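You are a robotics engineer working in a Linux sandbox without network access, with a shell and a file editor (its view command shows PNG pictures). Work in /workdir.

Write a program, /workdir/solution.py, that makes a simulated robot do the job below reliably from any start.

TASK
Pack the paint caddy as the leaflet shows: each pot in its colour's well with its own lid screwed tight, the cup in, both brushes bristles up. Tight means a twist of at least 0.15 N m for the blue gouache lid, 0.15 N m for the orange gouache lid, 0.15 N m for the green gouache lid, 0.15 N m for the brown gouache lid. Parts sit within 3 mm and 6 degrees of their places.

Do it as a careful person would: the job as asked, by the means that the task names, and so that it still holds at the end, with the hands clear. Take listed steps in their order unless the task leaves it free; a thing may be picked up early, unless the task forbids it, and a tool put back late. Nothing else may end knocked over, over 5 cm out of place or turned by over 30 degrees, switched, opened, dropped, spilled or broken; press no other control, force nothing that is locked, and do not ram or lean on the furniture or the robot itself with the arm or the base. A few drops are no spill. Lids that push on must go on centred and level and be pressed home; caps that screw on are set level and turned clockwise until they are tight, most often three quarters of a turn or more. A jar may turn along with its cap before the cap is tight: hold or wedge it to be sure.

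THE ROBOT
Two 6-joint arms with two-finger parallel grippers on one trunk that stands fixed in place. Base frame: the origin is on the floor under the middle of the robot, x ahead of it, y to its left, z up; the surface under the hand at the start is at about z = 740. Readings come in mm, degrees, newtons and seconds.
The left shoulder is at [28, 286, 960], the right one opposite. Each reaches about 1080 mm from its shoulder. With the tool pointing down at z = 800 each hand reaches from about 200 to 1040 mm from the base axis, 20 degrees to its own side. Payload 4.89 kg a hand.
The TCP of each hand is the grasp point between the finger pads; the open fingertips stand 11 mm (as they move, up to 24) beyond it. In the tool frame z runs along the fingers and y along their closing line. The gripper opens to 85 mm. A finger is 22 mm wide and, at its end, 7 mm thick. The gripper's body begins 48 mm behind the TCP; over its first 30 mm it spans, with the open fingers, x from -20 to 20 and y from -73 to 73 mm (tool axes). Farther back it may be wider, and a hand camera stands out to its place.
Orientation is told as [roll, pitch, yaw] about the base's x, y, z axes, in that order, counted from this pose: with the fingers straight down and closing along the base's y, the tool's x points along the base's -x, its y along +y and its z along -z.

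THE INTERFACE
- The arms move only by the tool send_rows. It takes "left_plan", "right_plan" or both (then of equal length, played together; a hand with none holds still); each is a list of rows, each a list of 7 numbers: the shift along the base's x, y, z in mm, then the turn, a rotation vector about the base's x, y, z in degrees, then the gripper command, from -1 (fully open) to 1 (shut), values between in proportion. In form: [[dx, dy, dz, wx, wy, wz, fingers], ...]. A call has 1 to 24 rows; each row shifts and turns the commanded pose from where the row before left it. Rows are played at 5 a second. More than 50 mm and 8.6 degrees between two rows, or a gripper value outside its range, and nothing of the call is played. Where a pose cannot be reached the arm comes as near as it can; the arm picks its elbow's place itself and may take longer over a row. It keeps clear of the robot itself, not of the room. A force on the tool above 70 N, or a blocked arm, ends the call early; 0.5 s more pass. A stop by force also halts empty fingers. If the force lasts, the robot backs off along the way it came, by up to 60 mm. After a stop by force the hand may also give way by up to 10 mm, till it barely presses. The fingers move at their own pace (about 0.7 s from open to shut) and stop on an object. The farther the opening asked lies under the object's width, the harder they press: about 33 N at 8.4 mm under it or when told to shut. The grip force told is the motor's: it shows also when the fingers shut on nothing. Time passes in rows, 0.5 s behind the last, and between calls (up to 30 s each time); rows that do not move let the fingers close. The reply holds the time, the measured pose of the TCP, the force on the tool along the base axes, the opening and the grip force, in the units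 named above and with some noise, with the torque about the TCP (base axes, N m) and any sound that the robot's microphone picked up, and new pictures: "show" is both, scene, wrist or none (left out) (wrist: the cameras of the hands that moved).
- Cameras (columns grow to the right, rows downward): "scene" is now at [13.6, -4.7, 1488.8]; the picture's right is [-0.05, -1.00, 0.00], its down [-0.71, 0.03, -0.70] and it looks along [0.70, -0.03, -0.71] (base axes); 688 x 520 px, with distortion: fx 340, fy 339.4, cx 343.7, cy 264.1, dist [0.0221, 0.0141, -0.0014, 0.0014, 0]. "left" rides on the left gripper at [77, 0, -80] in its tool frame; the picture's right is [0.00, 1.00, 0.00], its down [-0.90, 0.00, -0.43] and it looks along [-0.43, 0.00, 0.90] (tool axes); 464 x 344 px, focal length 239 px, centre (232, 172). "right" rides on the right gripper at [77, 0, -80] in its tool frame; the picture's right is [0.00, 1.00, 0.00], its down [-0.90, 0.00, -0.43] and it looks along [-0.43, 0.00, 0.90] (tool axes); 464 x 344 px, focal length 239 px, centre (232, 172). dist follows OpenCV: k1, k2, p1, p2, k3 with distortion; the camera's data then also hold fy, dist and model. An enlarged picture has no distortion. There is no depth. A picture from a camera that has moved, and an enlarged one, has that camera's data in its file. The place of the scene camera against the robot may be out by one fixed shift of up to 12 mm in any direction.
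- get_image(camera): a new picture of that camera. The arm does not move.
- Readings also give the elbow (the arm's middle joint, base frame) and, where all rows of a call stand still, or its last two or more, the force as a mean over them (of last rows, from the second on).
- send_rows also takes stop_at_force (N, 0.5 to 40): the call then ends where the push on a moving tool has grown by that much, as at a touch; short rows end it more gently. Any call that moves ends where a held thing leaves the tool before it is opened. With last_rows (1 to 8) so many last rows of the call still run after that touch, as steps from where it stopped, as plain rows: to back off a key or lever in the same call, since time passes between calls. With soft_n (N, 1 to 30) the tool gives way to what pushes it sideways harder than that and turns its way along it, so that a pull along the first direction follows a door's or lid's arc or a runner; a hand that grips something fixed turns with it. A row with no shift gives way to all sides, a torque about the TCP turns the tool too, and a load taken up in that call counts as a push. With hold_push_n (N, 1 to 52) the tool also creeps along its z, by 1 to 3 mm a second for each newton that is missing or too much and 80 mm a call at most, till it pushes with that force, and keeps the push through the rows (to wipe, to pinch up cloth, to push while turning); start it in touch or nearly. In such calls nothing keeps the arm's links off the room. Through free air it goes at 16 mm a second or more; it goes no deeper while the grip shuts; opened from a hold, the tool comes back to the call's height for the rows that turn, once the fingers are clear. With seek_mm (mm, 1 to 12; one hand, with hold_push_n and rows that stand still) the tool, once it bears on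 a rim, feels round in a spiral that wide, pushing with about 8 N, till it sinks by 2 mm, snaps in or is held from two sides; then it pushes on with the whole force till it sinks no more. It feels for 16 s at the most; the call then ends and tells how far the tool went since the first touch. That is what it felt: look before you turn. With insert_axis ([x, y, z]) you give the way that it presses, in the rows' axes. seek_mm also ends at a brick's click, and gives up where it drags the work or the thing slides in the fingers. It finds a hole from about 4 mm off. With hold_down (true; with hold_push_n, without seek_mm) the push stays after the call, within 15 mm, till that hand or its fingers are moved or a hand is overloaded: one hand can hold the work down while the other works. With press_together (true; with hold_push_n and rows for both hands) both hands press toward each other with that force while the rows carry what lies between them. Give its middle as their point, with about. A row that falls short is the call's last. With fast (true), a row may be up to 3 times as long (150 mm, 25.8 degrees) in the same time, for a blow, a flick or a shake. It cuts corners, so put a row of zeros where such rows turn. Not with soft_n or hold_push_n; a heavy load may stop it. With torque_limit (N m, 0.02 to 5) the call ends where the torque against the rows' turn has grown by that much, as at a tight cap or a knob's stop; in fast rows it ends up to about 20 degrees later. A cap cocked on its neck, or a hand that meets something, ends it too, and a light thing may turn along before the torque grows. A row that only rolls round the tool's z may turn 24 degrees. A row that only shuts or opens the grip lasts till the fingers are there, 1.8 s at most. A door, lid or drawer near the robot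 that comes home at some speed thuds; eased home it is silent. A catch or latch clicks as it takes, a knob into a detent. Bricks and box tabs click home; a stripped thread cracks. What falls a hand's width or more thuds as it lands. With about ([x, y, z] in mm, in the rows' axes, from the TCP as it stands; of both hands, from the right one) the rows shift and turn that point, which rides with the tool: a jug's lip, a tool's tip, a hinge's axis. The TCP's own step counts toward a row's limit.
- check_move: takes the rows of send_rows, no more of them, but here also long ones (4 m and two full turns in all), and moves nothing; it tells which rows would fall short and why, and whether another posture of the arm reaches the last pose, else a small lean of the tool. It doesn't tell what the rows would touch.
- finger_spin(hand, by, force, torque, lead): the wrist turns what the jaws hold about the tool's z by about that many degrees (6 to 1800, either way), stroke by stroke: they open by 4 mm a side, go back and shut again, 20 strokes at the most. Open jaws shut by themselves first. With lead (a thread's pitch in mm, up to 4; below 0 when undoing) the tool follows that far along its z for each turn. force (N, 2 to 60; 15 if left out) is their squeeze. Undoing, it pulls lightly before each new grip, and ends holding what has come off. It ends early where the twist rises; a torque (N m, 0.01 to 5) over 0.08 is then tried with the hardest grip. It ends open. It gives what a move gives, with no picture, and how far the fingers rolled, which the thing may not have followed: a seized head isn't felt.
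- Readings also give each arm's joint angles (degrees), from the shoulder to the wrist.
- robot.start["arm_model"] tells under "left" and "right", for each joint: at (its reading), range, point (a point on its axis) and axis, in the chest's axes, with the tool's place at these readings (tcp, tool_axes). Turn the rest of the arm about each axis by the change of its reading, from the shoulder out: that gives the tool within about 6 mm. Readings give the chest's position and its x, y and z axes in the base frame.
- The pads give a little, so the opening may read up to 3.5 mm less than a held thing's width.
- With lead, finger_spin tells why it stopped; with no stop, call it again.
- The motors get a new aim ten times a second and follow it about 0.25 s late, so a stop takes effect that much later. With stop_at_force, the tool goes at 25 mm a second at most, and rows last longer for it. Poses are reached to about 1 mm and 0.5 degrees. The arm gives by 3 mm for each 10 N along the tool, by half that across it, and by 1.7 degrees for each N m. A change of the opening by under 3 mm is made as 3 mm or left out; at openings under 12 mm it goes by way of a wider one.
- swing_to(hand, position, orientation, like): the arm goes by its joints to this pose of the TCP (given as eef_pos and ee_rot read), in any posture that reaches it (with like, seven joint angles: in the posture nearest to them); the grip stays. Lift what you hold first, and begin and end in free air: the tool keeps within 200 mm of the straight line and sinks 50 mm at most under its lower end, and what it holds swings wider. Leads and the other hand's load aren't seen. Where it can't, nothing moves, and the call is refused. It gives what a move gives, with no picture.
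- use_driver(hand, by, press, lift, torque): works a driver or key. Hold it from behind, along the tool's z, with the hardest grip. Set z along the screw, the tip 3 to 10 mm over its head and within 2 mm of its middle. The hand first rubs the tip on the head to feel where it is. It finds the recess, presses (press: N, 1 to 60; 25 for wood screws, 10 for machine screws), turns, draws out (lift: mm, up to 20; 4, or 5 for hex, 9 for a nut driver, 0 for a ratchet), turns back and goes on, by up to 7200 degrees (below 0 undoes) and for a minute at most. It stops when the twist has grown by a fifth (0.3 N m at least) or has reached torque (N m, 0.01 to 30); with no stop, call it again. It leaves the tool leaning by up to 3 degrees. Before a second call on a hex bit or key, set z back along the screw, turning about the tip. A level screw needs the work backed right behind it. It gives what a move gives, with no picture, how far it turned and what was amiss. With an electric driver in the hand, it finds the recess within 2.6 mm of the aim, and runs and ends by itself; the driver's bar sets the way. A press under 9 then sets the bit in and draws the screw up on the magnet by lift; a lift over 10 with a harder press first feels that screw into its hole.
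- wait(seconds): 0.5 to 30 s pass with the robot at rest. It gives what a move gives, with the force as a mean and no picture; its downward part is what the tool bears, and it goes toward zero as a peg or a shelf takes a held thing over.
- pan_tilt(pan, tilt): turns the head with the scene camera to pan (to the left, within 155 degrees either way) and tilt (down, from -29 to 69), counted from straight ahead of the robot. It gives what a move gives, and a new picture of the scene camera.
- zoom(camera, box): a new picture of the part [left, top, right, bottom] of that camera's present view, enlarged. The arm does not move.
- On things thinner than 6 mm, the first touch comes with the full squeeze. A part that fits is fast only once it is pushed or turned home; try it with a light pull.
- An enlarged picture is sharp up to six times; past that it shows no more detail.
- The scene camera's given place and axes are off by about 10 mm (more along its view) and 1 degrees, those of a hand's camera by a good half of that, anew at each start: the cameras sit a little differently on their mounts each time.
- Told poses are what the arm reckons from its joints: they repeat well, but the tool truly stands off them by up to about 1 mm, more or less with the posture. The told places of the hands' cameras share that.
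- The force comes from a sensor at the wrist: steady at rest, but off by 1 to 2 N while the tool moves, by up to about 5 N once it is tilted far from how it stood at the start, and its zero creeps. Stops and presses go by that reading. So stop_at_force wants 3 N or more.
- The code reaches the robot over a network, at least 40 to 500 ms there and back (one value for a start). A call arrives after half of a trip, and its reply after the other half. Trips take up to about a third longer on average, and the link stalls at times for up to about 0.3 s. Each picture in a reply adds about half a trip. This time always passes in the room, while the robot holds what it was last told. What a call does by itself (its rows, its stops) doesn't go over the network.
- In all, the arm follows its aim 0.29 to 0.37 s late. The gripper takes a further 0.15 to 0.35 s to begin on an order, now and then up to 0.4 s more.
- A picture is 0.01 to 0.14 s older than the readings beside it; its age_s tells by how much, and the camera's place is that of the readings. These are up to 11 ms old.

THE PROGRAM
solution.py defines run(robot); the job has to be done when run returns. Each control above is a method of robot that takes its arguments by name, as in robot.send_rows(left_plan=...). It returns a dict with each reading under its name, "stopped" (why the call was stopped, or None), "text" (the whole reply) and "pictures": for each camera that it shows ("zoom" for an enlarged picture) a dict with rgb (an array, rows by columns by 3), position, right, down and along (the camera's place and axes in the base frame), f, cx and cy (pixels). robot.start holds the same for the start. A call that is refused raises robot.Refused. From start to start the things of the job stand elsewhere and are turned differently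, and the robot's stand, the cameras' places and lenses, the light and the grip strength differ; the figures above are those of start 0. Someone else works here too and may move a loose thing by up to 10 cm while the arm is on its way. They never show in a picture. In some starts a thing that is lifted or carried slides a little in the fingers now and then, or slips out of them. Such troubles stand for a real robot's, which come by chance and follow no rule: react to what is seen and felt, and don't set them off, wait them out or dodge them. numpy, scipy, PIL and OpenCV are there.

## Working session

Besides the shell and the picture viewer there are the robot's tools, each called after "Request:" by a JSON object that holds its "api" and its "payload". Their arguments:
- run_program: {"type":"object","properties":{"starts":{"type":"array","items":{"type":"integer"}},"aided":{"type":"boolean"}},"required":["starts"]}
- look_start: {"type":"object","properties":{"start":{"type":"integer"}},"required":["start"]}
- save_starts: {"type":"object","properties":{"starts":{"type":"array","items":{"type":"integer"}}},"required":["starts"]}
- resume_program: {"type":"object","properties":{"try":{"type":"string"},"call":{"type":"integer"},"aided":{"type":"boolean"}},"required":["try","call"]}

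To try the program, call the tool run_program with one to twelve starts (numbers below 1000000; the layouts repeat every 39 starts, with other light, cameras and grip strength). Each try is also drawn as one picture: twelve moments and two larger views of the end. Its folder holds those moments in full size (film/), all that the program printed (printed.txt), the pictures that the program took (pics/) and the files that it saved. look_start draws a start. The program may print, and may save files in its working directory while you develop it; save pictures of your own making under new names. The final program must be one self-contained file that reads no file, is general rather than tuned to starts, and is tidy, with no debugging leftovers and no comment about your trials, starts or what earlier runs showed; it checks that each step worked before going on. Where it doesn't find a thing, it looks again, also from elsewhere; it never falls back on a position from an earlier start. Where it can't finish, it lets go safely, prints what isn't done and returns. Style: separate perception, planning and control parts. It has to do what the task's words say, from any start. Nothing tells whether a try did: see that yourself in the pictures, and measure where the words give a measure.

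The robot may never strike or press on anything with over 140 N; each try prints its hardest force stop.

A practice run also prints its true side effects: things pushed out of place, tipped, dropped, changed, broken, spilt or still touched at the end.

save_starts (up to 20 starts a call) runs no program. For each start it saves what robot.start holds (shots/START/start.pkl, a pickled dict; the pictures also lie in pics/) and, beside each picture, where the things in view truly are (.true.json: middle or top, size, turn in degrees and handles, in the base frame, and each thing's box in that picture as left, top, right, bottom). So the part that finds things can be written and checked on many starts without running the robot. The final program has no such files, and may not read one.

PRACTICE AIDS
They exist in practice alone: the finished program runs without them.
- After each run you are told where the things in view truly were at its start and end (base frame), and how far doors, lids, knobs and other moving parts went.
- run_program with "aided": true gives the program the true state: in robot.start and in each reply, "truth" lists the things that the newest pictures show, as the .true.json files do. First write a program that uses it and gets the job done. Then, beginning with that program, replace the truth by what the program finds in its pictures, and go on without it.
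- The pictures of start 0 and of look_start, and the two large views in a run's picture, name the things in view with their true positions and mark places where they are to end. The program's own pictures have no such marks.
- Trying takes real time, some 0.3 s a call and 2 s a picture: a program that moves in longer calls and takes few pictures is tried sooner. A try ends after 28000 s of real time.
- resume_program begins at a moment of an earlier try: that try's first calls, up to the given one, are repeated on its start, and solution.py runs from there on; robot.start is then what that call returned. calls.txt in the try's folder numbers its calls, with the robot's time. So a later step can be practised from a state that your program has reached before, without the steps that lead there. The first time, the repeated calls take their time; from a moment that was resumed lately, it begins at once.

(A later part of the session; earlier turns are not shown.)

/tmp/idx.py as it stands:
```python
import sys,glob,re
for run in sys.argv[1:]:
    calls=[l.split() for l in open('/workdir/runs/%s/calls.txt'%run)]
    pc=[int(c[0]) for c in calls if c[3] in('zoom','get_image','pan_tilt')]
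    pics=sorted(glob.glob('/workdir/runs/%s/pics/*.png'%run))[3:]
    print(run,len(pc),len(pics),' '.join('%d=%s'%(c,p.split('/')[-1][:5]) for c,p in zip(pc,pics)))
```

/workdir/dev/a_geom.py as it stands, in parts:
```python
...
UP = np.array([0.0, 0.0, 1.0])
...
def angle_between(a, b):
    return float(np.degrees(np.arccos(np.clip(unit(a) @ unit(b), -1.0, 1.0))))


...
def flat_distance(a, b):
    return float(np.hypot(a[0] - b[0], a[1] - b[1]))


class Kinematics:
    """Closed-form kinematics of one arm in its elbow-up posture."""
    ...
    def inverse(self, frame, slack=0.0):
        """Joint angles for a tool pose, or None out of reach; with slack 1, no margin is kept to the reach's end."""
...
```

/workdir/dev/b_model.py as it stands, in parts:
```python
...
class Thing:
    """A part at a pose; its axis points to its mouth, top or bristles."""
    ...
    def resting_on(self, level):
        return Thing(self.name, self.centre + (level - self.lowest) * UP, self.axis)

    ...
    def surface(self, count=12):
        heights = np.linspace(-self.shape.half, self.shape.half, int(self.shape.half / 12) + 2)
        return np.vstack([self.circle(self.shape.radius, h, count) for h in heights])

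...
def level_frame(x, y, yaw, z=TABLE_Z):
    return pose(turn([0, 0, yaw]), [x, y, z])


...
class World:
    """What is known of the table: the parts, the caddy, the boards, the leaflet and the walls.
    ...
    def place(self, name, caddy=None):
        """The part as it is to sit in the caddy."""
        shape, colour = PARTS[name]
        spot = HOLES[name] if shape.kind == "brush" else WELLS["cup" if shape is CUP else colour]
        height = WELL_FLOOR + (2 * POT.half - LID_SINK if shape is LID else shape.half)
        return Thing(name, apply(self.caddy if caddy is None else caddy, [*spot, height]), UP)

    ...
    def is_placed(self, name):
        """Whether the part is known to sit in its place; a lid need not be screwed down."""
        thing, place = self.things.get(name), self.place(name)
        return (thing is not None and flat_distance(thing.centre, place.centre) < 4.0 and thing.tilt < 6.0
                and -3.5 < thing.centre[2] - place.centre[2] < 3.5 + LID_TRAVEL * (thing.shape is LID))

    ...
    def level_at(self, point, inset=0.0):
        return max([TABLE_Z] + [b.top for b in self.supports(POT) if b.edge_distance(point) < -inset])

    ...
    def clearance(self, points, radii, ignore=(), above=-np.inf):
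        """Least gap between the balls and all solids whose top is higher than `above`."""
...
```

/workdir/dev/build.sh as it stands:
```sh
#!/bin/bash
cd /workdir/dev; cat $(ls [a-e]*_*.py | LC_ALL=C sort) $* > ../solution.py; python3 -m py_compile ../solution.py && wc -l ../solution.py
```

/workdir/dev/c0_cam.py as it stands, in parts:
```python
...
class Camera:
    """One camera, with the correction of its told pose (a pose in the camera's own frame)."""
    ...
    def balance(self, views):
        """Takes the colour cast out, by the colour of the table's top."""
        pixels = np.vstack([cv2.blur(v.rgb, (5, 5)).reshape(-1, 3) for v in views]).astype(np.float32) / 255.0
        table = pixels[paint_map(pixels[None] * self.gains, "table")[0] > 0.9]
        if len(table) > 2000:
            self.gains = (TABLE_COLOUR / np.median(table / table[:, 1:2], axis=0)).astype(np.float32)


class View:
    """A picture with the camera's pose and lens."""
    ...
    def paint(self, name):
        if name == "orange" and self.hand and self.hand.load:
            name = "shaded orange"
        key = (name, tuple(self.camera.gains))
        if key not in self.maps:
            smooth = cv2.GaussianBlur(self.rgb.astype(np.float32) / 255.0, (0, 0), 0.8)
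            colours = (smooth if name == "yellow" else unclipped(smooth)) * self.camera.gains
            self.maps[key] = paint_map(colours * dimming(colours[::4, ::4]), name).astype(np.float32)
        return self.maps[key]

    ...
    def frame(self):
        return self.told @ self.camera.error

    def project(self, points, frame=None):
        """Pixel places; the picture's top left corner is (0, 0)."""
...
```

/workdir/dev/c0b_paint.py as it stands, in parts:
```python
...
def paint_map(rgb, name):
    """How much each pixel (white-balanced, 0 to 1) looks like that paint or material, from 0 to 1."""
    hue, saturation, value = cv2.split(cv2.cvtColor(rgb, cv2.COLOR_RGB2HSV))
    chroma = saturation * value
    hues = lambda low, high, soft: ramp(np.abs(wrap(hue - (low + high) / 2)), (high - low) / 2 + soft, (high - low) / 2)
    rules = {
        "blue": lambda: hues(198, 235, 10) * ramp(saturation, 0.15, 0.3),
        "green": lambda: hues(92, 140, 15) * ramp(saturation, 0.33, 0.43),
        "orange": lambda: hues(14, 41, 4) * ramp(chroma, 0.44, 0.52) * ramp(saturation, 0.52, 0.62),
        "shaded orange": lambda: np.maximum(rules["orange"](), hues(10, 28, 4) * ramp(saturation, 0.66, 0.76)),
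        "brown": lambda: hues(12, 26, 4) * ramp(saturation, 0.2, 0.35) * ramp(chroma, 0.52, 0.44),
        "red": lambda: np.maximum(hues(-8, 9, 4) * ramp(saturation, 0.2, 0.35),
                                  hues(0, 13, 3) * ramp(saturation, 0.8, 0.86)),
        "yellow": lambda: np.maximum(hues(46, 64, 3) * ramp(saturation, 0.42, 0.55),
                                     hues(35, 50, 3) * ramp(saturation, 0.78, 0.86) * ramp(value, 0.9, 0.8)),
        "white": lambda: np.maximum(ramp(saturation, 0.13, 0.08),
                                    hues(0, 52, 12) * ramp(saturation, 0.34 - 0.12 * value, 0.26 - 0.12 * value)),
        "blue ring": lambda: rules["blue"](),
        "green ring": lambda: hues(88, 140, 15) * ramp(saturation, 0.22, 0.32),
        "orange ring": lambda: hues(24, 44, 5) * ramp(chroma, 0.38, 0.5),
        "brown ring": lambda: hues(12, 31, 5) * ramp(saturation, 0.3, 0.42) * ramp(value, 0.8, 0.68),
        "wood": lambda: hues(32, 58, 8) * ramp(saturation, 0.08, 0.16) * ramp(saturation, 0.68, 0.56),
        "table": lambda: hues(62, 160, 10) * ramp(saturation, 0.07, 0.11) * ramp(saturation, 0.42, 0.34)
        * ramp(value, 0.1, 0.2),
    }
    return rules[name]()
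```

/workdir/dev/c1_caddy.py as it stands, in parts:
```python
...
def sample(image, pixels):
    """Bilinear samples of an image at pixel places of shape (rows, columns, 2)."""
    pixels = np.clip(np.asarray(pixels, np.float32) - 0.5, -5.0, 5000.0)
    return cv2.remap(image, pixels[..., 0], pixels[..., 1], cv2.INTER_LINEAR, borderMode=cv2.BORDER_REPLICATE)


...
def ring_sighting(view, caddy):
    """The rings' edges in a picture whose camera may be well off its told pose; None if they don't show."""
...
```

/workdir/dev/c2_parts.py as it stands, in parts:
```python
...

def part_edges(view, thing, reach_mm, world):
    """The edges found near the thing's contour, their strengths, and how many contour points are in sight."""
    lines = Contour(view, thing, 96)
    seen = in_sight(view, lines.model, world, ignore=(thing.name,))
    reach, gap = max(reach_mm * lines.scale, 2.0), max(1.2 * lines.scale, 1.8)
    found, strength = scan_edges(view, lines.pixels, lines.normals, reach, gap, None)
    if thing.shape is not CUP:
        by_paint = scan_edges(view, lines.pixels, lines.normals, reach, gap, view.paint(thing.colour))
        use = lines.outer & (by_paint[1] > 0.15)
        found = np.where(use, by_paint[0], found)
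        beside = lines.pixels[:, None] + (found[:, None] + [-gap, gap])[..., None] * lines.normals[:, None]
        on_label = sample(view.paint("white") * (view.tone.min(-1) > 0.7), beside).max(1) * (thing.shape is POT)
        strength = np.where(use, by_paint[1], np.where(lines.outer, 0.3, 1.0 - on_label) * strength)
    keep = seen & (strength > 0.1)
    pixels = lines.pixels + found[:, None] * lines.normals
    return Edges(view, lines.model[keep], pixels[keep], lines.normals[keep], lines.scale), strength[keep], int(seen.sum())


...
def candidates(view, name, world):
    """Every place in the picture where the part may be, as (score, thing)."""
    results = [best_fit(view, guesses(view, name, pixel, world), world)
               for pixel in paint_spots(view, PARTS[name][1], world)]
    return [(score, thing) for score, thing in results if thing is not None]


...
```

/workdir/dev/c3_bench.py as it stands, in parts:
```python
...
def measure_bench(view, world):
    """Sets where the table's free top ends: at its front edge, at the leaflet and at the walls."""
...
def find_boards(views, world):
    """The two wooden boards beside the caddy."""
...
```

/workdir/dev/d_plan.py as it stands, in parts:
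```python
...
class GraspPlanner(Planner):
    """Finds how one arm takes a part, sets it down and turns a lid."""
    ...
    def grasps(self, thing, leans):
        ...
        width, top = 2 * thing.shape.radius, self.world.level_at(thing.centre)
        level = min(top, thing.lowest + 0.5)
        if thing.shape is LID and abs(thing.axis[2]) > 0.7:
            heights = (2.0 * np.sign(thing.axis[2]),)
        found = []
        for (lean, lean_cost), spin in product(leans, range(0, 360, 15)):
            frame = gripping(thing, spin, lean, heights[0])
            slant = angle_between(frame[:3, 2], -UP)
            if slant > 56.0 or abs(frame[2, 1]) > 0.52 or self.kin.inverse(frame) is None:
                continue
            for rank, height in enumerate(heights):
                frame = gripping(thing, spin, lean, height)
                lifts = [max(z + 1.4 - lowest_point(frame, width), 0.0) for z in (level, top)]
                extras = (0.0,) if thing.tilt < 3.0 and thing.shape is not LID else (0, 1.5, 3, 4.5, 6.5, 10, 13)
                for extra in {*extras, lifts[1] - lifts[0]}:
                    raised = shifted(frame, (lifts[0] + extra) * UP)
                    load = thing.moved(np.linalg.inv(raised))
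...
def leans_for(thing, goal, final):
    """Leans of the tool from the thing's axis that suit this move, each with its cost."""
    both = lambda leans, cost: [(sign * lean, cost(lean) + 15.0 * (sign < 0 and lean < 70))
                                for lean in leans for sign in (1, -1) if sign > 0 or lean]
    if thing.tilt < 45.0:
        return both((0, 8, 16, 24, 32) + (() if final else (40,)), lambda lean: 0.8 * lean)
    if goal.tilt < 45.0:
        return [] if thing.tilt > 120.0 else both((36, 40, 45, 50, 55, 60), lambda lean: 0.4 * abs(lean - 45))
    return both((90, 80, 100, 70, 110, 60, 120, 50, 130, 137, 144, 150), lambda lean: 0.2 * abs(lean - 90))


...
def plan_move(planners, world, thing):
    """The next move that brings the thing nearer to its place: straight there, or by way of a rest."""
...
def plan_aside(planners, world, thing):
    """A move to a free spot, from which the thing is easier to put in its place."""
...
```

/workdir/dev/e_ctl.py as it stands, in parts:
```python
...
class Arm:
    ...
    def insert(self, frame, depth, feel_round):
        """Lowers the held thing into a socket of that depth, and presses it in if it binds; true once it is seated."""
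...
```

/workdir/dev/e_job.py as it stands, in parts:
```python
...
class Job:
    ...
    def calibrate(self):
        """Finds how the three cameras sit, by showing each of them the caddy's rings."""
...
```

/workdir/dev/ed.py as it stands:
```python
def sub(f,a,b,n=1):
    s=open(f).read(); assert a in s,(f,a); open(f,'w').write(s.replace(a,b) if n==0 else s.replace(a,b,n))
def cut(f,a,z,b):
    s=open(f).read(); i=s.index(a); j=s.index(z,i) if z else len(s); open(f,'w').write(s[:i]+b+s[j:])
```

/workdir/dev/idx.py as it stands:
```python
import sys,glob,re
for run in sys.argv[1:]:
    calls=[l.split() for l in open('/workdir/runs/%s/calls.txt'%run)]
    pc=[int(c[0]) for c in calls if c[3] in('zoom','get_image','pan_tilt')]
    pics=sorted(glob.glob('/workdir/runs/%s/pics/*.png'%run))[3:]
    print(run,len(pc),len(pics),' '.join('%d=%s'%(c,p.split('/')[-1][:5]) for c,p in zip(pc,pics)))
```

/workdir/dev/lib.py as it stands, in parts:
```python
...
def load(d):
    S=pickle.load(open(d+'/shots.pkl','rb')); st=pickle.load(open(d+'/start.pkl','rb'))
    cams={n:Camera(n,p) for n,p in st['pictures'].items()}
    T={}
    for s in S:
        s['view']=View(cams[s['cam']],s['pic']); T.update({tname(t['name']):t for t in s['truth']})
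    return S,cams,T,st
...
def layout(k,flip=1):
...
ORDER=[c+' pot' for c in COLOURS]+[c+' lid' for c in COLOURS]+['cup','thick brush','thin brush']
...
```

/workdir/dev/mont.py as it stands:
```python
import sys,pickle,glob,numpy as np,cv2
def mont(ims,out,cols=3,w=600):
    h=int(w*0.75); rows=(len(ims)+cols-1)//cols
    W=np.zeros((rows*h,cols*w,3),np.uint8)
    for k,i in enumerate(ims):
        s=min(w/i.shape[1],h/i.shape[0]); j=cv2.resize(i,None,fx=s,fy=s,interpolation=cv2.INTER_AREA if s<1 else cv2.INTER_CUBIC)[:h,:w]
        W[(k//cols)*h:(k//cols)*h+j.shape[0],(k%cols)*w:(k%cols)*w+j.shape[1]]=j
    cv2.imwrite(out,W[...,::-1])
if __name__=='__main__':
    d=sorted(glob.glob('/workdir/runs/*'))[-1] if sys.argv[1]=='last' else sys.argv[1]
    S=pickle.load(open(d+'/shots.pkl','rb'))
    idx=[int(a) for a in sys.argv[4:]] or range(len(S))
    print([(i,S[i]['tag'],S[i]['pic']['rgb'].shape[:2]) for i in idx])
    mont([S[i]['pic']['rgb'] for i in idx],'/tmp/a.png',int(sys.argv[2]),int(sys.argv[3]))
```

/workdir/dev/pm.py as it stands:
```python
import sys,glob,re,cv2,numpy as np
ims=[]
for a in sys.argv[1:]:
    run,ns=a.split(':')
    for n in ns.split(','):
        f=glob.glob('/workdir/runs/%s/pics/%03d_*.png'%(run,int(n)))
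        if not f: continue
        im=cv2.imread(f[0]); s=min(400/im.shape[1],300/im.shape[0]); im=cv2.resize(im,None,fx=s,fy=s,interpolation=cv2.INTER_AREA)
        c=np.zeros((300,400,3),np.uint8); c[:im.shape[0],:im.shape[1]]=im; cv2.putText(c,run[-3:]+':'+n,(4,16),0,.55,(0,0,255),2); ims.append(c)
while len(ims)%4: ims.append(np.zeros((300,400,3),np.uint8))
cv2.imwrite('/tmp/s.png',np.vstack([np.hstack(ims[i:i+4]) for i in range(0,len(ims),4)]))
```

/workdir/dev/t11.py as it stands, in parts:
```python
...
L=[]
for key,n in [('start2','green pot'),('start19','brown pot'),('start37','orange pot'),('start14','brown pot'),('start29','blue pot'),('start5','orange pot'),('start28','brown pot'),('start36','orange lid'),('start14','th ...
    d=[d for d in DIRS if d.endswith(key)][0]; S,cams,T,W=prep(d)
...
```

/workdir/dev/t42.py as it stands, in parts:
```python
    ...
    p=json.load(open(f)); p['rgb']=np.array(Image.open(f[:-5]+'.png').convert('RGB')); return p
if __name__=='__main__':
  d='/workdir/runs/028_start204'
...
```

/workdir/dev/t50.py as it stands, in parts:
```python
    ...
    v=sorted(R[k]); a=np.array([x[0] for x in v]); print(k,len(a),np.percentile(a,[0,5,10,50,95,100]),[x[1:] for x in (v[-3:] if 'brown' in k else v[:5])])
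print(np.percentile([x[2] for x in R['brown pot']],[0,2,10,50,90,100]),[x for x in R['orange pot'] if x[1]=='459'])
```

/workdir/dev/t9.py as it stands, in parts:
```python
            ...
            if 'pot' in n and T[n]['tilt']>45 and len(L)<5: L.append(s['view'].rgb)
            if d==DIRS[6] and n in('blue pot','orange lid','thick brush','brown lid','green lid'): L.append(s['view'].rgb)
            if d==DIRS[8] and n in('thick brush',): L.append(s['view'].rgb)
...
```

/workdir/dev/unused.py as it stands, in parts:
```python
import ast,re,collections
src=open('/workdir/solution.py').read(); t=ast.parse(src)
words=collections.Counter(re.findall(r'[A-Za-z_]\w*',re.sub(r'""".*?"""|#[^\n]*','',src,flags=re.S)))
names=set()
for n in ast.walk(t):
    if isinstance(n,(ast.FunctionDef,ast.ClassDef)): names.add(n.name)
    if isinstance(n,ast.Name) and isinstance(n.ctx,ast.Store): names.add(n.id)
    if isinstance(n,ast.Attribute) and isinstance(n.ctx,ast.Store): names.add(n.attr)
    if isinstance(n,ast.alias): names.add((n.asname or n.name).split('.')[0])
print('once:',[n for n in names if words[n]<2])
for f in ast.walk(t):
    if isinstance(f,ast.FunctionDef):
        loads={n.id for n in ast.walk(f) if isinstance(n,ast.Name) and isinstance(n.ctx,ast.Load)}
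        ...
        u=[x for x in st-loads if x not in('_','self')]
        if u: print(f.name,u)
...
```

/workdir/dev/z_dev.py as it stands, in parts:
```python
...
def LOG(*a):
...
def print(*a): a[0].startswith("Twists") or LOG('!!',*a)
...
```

```bash
cd /workdir/dev; cat > /tmp/e.py <<'EOF'
import sys; sys.path.insert(0,'.')
from ed import *
sub('c2_parts.py', """    keep = seen & (strength > 0.1)
""", """    keep = seen & (strength > 0.1) & (thing.colour != "brown" or not shows_orange(view, thing, lines.pixels[seen]))
""")
sub('c2_parts.py', """def part_edges(""", '''def shows_orange(view, thing, outline):
    """Whether there is bright orange within the outline. Orange looks brown in the shade, but brown never looks orange."""
    middle = view.project(thing.centre)
    inner = middle + np.array([0.3, 0.55, 0.8])[:, None, None] * (outline - middle)
    return len(outline) > 0 and sample(view.paint("bright orange"), inner).mean() > 0.18


def part_edges(''')
sub('c0b_paint.py', '''        "orange": lambda: hues(14''', '''        "bright orange": lambda: hues(14''')
sub('c0b_paint.py', '''np.maximum(rules["orange"](), hues(10''', '''np.maximum(rules["bright orange"](), hues(10''')
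sub('c0_cam.py', '''        if name == "orange" and self.hand and self.hand.load:
            name = "shaded orange"
''', '''        if name == "orange":
            name = "shaded orange" if self.hand and self.hand.load else "bright orange"
''')
EOF
python3 /tmp/e.py; grep -n '"orange"' [a-e]*_*.py | cut -c1-140; cat ../runs/036_start459/pics/039_zoom.json | head -c 600; cat > t51.py <<'EOF'
"""replay the survey of an unaided run on its recorded pictures: t51.py RUN x y yaw"""
from lib import *
def pic(f):
    p=json.load(open(f[:-4]+'.json')); p=p.get('camera_data',p); p['rgb']=cv2.imread(f)[...,::-1].copy(); return p
def replay(run,caddy):
    F=sorted(glob.glob('/workdir/runs/%s/pics/*.png'%run))
    cams={f.split('_')[-1][:-4]:Camera(f.split('_')[-1][:-4],pic(f)) for f in F[:3]}; F=F[3:]
    sc=cams['scene']; sc.whole=View(sc,pic(F[0])); sc.balance([View(sc,pic(f)) for f in F[1:3]])
    W=World(); W.caddy=level_frame(*caddy); S=[ring_sighting(View(sc,pic(F[i])),W.caddy) for i in(8,15)]
    for n in('left','right'):
        V=[View(cams[n],pic(f)) for f in F[9:15] if n in f]; cams[n].balance(V); S+=[ring_sighting(v,W.caddy) for v in V]
    W.caddy=calibrate([s for s in S if s],W.caddy); measure_bench(sc.whole,W); W.boards=find_boards([View(sc,pic(f)) for f in F[16:18]],W)
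    return cams,W,F
if __name__=='__main__':
    cams,W,F=replay('036_start459',(787,-104,-96)); print(W.caddy[:2,3])
    so=shows_orange
    for k in(1,.87,.78):
      for veto in(0,1):
        shows_orange=so if veto else lambda *a:False
        import lib; lib.shows_orange=shows_orange
        out=[]
        for f in F[21:23]:
            p=pic(f); p['rgb']=(p['rgb']*k).astype(np.uint8); v=View(cams['scene'],p)
            for n in('brown pot','orange pot','brown lid','orange lid'):
                out+=['%s %.2f@%d,%d'%(n[0]+n[-3],s,*t.centre[:2]) for s,t in candidates(v,n,W) if s>.15]
        print(k,veto,' | '.join(out))
EOF
OMP_NUM_THREADS=1 timeout 550 python3 t51.py
```

```text
b_model.py:11:COLOURS = ("brown", "blue", "orange", "green")
b_model.py:17:WELLS = {"blue": (-78.0, -39.0), "orange": (0.0, -39.0), "green": (78.0, -39.0),
c0_cam.py:42:        if name == "orange":
{"position": [14.5, -14.2, 1491.5], "right": [-0.1402, -0.9901, 0.0], "down": [-0.6885, 0.0975, -0.7186], "along": [0.7115, -0.1008, -0.6954], "f": 1690.4, "cx": 782.2, "cy": -11.4, "age_s": 0.014}[ 788.1  -104.17]
1 0 bp 0.51@611,131 | op 0.48@611,131 | bl 0.27@614,133 | ol 0.17@630,138 | bp 0.28@803,-16 | bp 0.47@624,-193 | bp 0.19@604,-350 | op 0.21@697,-286 | bl 0.43@826,-33 | bl 0.30@655,-202 | bl 0.57@607,-353 | ol 0.50@699,-289
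1 1 op 0.48@611,131 | ol 0.17@630,138 | bp 0.28@803,-16 | bp 0.47@624,-193 | bp 0.19@604,-350 | op 0.21@697,-286 | bl 0.43@826,-33 | bl 0.30@655,-202 | bl 0.57@607,-353 | ol 0.50@699,-289
0.87 0 bp 0.51@611,131 | op 0.48@611,131 | bl 0.26@614,133 | ol 0.29@635,138 | bp 0.28@803,-16 | bp 0.46@624,-193 | bp 0.19@604,-351 | op 0.18@666,-276 | bl 0.43@826,-33 | bl 0.30@655,-202 | bl 0.56@607,-353 | ol 0.45@699,-289
0.87 1 op 0.48@611,131 | ol 0.29@635,138 | bp 0.28@803,-16 | bp 0.46@624,-193 | bp 0.19@604,-351 | op 0.18@666,-276 | bl 0.43@826,-33 | bl 0.30@655,-202 | bl 0.56@607,-353 | ol 0.45@699,-289
0.78 0 bp 0.51@611,131 | op 0.41@611,131 | bl 0.25@614,133 | ol 0.16@643,140 | bp 0.28@803,-16 | bp 0.46@624,-193 | bp 0.19@604,-351 | op 0.17@666,-277 | bl 0.42@826,-33 | bl 0.29@655,-202 | bl 0.57@607,-353 | ol 0.43@699,-289
0.78 1 op 0.41@611,131 | bl 0.25@614,133 | ol 0.16@643,140 | bp 0.28@803,-16 | bp 0.46@624,-193 | bp 0.19@604,-351 | op 0.17@666,-277 | bl 0.42@826,-33 | bl 0.29@655,-202 | bl 0.57@607,-353 | ol 0.43@699,-289
```

```bash
cd /workdir/dev; python3 idx.py 036_start438 | cut -c1-420; sed -n '/^class Kinematics/,$p' a_geom.py; grep -n -A6 'def tool_rotation' a_geom.py
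```

```text
036_start438 125 125 3=004_s 4=005_z 5=006_z 6=007_z 7=008_z 8=009_z 9=010_z 10=011_z 11=012_z 13=015_l 15=017_l 17=020_l 20=024_r 22=027_r 24=029_r 26=032_z 27=033_z 28=034_z 29=035_z 30=036_z 31=037_z 32=038_z 33=039_z 34=040_z 35=041_z 36=043_z 37=044_z 39=047_z 41=050_z 42=051_z 43=052_z 44=053_z 45=054_z 46=055_z 48=058_l 51=062_r 53=065_z 54=066_z 55=067_z 57=070_z 63=077_l 68=084_z 70=086_z 71=087_z 72=088_z 7
class Kinematics:
    """Closed-form kinematics of one arm in its elbow-up posture."""

    def __init__(self, start, side):
        model = start["arm_model"][side]
        points, axes, tcp = np.array(model["point"]), np.array(model["axis"]), np.array(model["tcp"])
        normal = axes[1]
        in_plane = lambda v: float(np.linalg.norm(v - (v @ normal) * normal))
        self.sign = 1.0 if side == "left" else -1.0
        self.base = points[0] + np.array(start["chest position"])
        self.upper, self.fore = in_plane(points[3] - points[1]), in_plane(points[4] - points[3])
        self.lateral = float((points[5] - points[0]) @ normal)
        self.link = abs(float((points[6] - points[5]) @ axes[5]))
        self.tool = float((tcp - points[5]) @ np.array(model["tool_axes"])[2])
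        self.limits = np.delete(np.array(model["range"]), 2, axis=0)

    def _plane(self, q0):
        out = heading(-self.sign * q0)
        return out, np.array([-out[1], out[0], 0.0])

    def chain(self, q):
        """Shoulder, elbow, first wrist joint, wrist centre and the tool's pose."""
        out, normal = self._plane(q[0])
        ray = lambda a: out * np.sin(np.radians(a)) + UP * np.cos(np.radians(a))
        elbow = self.base + self.upper * ray(q[1])
        wrist = elbow + self.fore * ray(q[1] + q[2])
        link = ray(q[1] + q[2] - q[3] + 90.0)
        centre = wrist + self.lateral * normal + self.link * link
        rotation = np.column_stack([-link, normal, cross(-link, normal)])
        rotation = turn(link * self.sign * (q[4] - 90.0)) @ rotation @ turn([0, 0, -self.sign * q[5]])
        return self.base, elbow, wrist, centre, pose(rotation, centre + self.tool * rotation[:, 2])

    def forward(self, q):
        return self.chain(q)[-1]

    def inverse(self, frame, slack=0.0):
        """Joint angles for a tool pose, or None out of reach; with slack 1, no margin is kept to the reach's end."""
        margin, least_bend = 4.0 - 5.0 * slack, 14.0 * (1.0 - slack)
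        x, _, z = frame[:3, :3].T
        centre = frame[:3, 3] - self.tool * z - self.base
        radius = np.hypot(centre[0], centre[1])
        if radius < 2.0 * abs(self.lateral):
            return None
        azimuth = np.degrees(np.arctan2(centre[1], centre[0]) - np.arcsin(self.lateral / radius))
        out, normal = self._plane(-self.sign * azimuth)
        z_out, z_side = z @ out, z @ normal
        if abs(z_side) > 0.95:
            return None
        slope = np.arctan2(-z[2], z_out)
        link = out * np.sin(slope) + UP * np.cos(slope)
        wrist = centre - self.link * link
        reach, height = wrist @ out, wrist[2]
        cosine = (reach ** 2 + height ** 2 - self.upper ** 2 - self.fore ** 2) / (2 * self.upper * self.fore)
        if not -1.0 < cosine < np.cos(np.radians(least_bend)):
            return None
        bend = np.arccos(cosine)
        lift = np.arctan2(reach, height) - np.arctan2(self.fore * np.sin(bend), self.upper + self.fore * cosine)
        roll = np.degrees(np.arctan2(x @ cross(link, z), -x @ link))
        q = np.array([-self.sign * azimuth, np.degrees(lift), np.degrees(bend),
                      np.degrees(lift + bend - slope) + 90.0,
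                      90.0 + self.sign * np.degrees(np.arcsin(z_side)), -self.sign * roll])
        if np.any(q < self.limits[:, 0] + margin) or np.any(q > self.limits[:, 1] - margin):
            return None
        return q
91:def tool_rotation(yaw, lean=0.0):
92-    """Tool turned by yaw about the vertical; lean > 0 points the fingers away from the camera's side."""
93-    return turn([0, 0, yaw]) @ turn([0, -lean, 0]) @ TOOL_DOWN
94-
95-
96-def wrap(degrees):
97-    return (degrees + 180.0) % 360.0 - 180.0
```

```bash
cd /workdir/dev; python3 pm.py 036_start438:38,47,52,62; cat > t52.py <<'EOF'
"""far-reach map: which parts can be taken where"""
from lib import *
import time
def world(k,name,placed):
    st,W=layout(k); P={s:GraspPlanner(Kinematics(st,s),W) for s in('left','right')}
    for n in ORDER[:ORDER.index(name)] if placed else []: W.things[n]=W.place(n)
    for n in list(W.things):
        if n!=name and not W.is_placed(n) and 'brush' not in n and W.things[n].centre[0]>950: del W.things[n]
    return W,P
if __name__=='__main__':
  for name in sys.argv[2:]:
    W,P=world(int(sys.argv[1]),name,True); print(name,'leaflet',W.leaflet_foot,'wall',W.far_wall)
    for y in(-520,-440,-200,-75,34,110,213,330):
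        row=[]
        for x in(1020,1040,1055,1068,1090,1110,1130,1150):
            t=Thing(name,[x,y,0],UP); t=t.resting_on(W.level_at(t.centre))
            if W.clearance(t.surface(),np.zeros(len(t.surface())),ignore=(name,),above=t.lowest+1)<0: row.append('    .  '); continue
            W.things[name]=t; m=plan_move(P,W,t)
            row.append('   --  ' if m is None else '%s%s%2.0f/%-3.0f'%(m.side[0],'D' if flat_distance(m.goal.centre,W.place(name).centre)<1 else 'a',angle_between(m.grasp[:3,2],-UP),m.cost))
        print('%5d'%y,*row,flush=True)
EOF
OMP_NUM_THREADS=1 timeout 550 python3 t52.py 9 'brown pot' cup > /tmp/a.txt & OMP_NUM_THREADS=1 timeout 550 python3 t52.py 9 'green lid' 'green pot' > /tmp/b.txt; wait; cat /tmp/a.txt /tmp/b.txt
```

```text
brown pot leaflet [1093.  -65.] wall 1273.0
 -520 rD16/34  rD24/41  rD24/44  rD24/47  rD32/52  ra40/55     --      --  
 -440 rD16/27  rD16/31  rD24/40  rD24/42  rD32/54  ra40/53     --      --  
 -200 rD16/39  rD24/45  rD32/52  rD32/54      .       .       .       .  
  -75 rD32/48  ra40/53  ra40/70     --       .       .       .       .  
   34 lD32/52  la40/58     --      --       .       .       .       .  
  110 lD24/43  lD32/49  la40/51  la40/54      .       .       .       .  
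  213 lD16/32  lD24/41  lD32/47  lD32/50  la40/62     --      --      --  
  330 lD16/28  lD16/32  lD24/40  lD24/43  lD32/54  la40/54     --      --  
cup leaflet [1093.  -65.] wall 1273.0
 -520 rD16/32  rD24/41  rD24/44  rD24/47  rD32/54  ra40/54     --      --  
 -440 rD16/30  rD16/33  rD24/42  rD24/45  rD32/53  ra40/52     --      --  
 -200 rD16/36  rD24/44  rD32/51  rD32/53      .       .       .       .  
  -75 rD32/49  ra40/51  ra40/62     --       .       .       .       .  
   34 lD32/68  la40/54     --      --       .       .       .       .  
  110 lD24/48  lD32/66  la40/50  la40/52      .       .       .       .  
  213 lD24/44  lD24/47  lD32/64  lD32/66  la40/56     --      --      --  
  330 lD24/43  lD24/44  lD24/46  lD24/48  lD32/67  la40/53     --      --  
green lid leaflet [1093.  -65.] wall 1273.0
 -520 rD32/209 rD32/213    --   ra40/90  rD32/76     --      --      --  
 -440 rD16/31  rD16/35  rD24/40  rD24/43  ra40/209 ra40/58     --      --  
 -200 rD32/210 ra40/226    --      --       .       .       .       .  
  -75 rD32/57  ra40/73  ra40/76     --       .       .       .       .  
   34 lD32/82  la40/81     --      --       .       .       .       .  
  110 lD24/43  lD32/49  la40/53  la40/56      .       .       .       .  
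  213 lD16/37  lD24/41  lD32/48  lD32/50  la40/213    --      --      --  
  330 lD16/34  lD16/38  lD24/41  lD24/44  la40/76  la40/59     --      --  
green pot leaflet [1093.  -65.] wall 1273.0
 -520 rD16/34  rD24/42  rD24/44  rD24/47  rD32/52  ra40/55     --      --  
 -440 rD16/28  rD16/31  rD24/40  rD24/43  rD32/54  ra40/53     --      --  
 -200 rD16/39  rD24/45  rD32/52  rD32/54      .       .       .       .  
  -75 rD32/48  ra40/53  ra40/70     --       .       .       .       .  
   34 lD32/53  la40/57     --      --       .       .       .       .  
  110 lD24/43  lD32/50  la40/51  la40/54      .       .       .       .  
  213 lD16/35  lD24/42  lD32/48  lD32/51  la40/62     --      --      --  
  330 lD16/31  lD16/35  lD24/41  lD24/44  lD32/56  la40/54     --      --  
```

View /tmp/s.png

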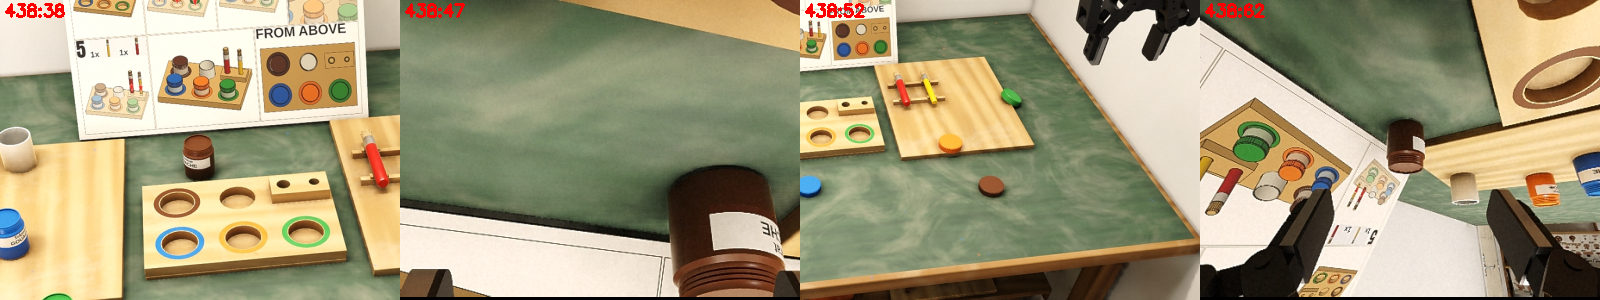

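```bash
cd /workdir/dev; cat > /tmp/e.py <<'EOF'
import sys; sys.path.insert(0,'.')
from ed import *
sub('d_plan.py', "(() if final else (40,))", "(() if final else (40, 47, 54, 61))")
sub('d_plan.py', "if slant > 56.0 or abs(frame[2, 1]) > 0.52", "if slant > (62.0 if thing.tilt < 3.0 else 56.0) or abs(frame[2, 1]) > 0.52")
sub('d_plan.py', """            if slant > (62.0 if thing.tilt < 3.0 else 56.0) or abs(frame[2, 1]) > 0.52 or self.kin.inverse(frame) is None:
""", """            if slant > 56.0 + 6.0 * (thing.tilt < 3.0) or abs(frame[2, 1]) > 0.52 or self.kin.inverse(frame) is None:
""")
EOF
python3 /tmp/e.py; sed -i 's/(1020,1040,1055,1068,1090,1110,1130,1150)/(1040,1055,1068,1090,1110,1130,1150,1170)/' t52.py; time (OMP_NUM_THREADS=1 timeout 550 python3 t52.py 9 'brown pot' cup > /tmp/a.txt & OMP_NUM_THREADS=1 timeout 550 python3 t52.py 9 'green lid' > /tmp/b.txt; wait); cat /tmp/a.txt /tmp/b.txt
```

```text
brown pot leaflet [1093.  -65.] wall 1273.0
 -520 rD24/41  rD24/44  rD24/47  rD32/52  ra40/55     --      --      --  
 -440 rD16/31  rD24/40  rD24/42  rD32/54  ra40/53  ra54/93     --      --  
 -200 rD24/45  rD32/52  rD32/54      .       .       .       .       .  
  -75 ra40/53  ra40/70  ra47/88      .       .       .       .       .  
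   34 la40/58  la47/68     --       .       .       .       .       .  
  110 lD32/49  la40/51  la40/54      .       .       .       .       .  
  213 lD24/41  lD32/47  lD32/50  la40/62     --      --      --      --  
  330 lD16/32  lD24/40  lD24/43  lD32/54  la40/54  la54/89     --      --  
cup leaflet [1093.  -65.] wall 1273.0
 -520 rD24/41  rD24/44  rD24/47  rD32/54  ra40/54     --      --      --  
 -440 rD16/33  rD24/42  rD24/45  rD32/53  ra40/52  ra54/92     --      --  
 -200 rD24/44  rD32/51  rD32/53      .       .       .       .       .  
  -75 ra40/51  ra40/62  ra47/87      .       .       .       .       .  
   34 la40/54  la47/63     --       .       .       .       .       .  
  110 lD32/66  la40/50  la40/52      .       .       .       .       .  
  213 lD24/47  lD32/64  lD32/66  la40/56     --      --      --      --  
  330 lD24/44  lD24/46  lD24/48  lD32/67  la40/53  la54/84     --      --  
green lid leaflet [1093.  -65.] wall 1273.0
 -520 rD32/213    --   ra40/90  rD32/76     --      --      --      --  
 -440 rD16/35  rD24/40  rD24/43  ra40/209 ra40/58     --      --      --  
 -200 ra47/125 ra47/111    --       .       .       .       .       .  
  -75 ra40/73  ra40/76     --       .       .       .       .       .  
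   34 la40/81  la54/111    --       .       .       .       .       .  
  110 lD32/49  la40/53  la40/56      .       .       .       .       .  
  213 lD24/41  lD32/48  lD32/50  la40/213    --      --      --      --  
  330 lD16/38  lD24/41  lD24/44  la40/76  la40/59     --      --      --  
real	0m16.670s
user	0m27.507s
sys	0m0.077s
```

```bash
cd /workdir/dev; ./build.sh; python3 unused.py; ./build.sh z_dev.py; cat > z_lean.py <<'EOF'

_pm=plan_move; _lf=leans_for; _once=set()
def plan_move(planners,world,thing):
    global leans_for
    if thing.name in _once or thing.tilt>3 or thing.name not in('blue pot','green pot','blue lid','green lid','cup'): return _pm(planners,world,thing)
    L=61 if 'green' in thing.name else 54
    leans_for=lambda *a:[(L,0),(-L,15)]
    try: m=plan_aside(planners,world,thing)
    finally: leans_for=_lf
    LOG('forced lean',thing.name,m is not None)
    if m: _once.add(thing.name)
    return m or _pm(planners,world,thing)
EOF
```

```text
2306 ../solution.py
once: []
long [] 125
2373 ../solution.py
```

Request:
{"api": "run_program", "payload": {"starts": [438,459], "aided": true}}

```text
start 438: the program ran to its end; ended at 892 s after 415 calls; force stops 0; side effects: none; picture: runs/038_start438/film.png
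truly, at the start (base frame, mm): wooden paint caddy middle [875.0, -75.0, 758.0], turned -90.0 degrees; blue gouache pot middle [861.0, 207.0, 777.0], turned -26.0 degrees; orange gouache pot middle [920.0, 274.0, 777.0], turned -74.0 degrees; green gouache pot middle [718.0, 141.0, 765.0], turned 107.0 degrees; brown gouache pot middle [1001.0, -31.0, 765.0], turned -151.0 degrees; white brush cup middle [1037.0, 213.0, 775.0], turned -88.0 degrees; thick stencil brush middle [963.0, -265.0, 770.0], turned -90.0 degrees; thin stencil brush middle [963.0, -325.0, 768.0], turned -90.0 degrees; blue gouache lid middle [716.0, -39.0, 746.0], turned -9.0 degrees; orange gouache lid middle [784.0, -327.0, 758.0], turned -94.0 degrees; green gouache lid middle [915.0, -499.0, 757.0], turned 169.0 degrees; brown gouache lid middle [671.0, -375.0, 746.0], turned 5.0 degrees; lid ware board middle [925.0, -360.0, 753.0], turned -90.0 degrees
truly, at the end (base frame, mm): wooden paint caddy middle [875.0, -74.0, 758.0], turned -90.0 degrees; blue gouache pot middle [836.0, 3.0, 771.0], turned -53.0 degrees; orange gouache pot middle [836.0, -73.0, 771.0], turned -158.0 degrees; green gouache pot middle [836.0, -151.0, 771.0], turned 68.0 degrees; brown gouache pot middle [914.0, 4.0, 771.0], turned 176.0 degrees; white brush cup middle [914.0, -75.0, 769.0], turned -119.0 degrees; thick stencil brush middle [914.0, -134.0, 804.0], turned -74.0 degrees; thin stencil brush middle [914.0, -175.0, 804.0], turned -60.0 degrees; blue gouache lid middle [836.0, 3.0, 793.0], turned 178.0 degrees; orange gouache lid middle [836.0, -73.0, 793.0], turned 68.0 degrees; green gouache lid middle [836.0, -151.0, 793.0], turned 31.0 degrees; brown gouache lid middle [914.0, 4.0, 793.0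], turned -174.0 degrees
2 troubles;  415  889 !! The caddy is packed. clock 889 calls 415

start 459: the program ran to its end; ended at 847 s after 365 calls; force stops 0; side effects: none; picture: runs/038_start459/film.png
truly, at the start (base frame, mm): wooden paint caddy middle [787.0, -104.0, 758.0], turned -96.0 degrees; blue gouache pot middle [698.0, 165.0, 777.0], turned 31.0 degrees; orange gouache pot middle [612.0, 133.0, 765.0], turned -81.0 degrees; green gouache pot middle [636.0, -18.0, 765.0], turned 50.0 degrees; brown gouache pot middle [623.0, -192.0, 765.0], turned 157.0 degrees; white brush cup middle [845.0, 77.0, 775.0], turned 23.0 degrees; thick stencil brush middle [863.0, -315.0, 770.0], turned -90.0 degrees; thin stencil brush middle [863.0, -375.0, 768.0], turned -90.0 degrees; blue gouache lid middle [539.0, -266.0, 746.0], turned 71.0 degrees; orange gouache lid middle [697.0, -289.0, 758.0], turned 103.0 degrees; green gouache lid middle [925.0, -146.0, 746.0], turned 161.0 degrees; brown gouache lid middle [605.0, -352.0, 746.0], turned 45.0 degrees; paint pot ware board middle [817.0, 178.0, 746.0], turned -90.0 degrees; lid ware board middle [825.0, -410.0, 753.0], turned -90.0 degrees
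truly, at the end (base frame, mm): wooden paint caddy middle [789.0, -104.0, 758.0], turned -96.0 degrees; blue gouache pot middle [759.0, -22.0, 771.0], turned 0.0 degrees; orange gouache pot middle [750.0, -101.0, 771.0], turned -126.0 degrees; green gouache pot middle [744.0, -178.0, 771.0], turned 33.0 degrees; brown gouache pot middle [836.0, -29.0, 771.0], turned 134.0 degrees; white brush cup middle [827.0, -108.0, 769.0], turned 37.0 degrees; thick stencil brush middle [822.0, -168.0, 804.0], turned -71.0 degrees; thin stencil brush middle [817.0, -208.0, 804.0], turned -45.0 degrees; blue gouache lid middle [759.0, -22.0, 793.0], turned -108.0 degrees; orange gouache lid middle [750.0, -101.0, 793.0], turned -77.0 degrees; green gouache lid middle [744.0, -178.0, 793.0], turned -31.0 degrees; brown gouache lid middle [836.0, -29.0, 793.0], turned -143.0 degrees
1 troubles;  365  842 !! The caddy is packed. clock 842 calls 365
```

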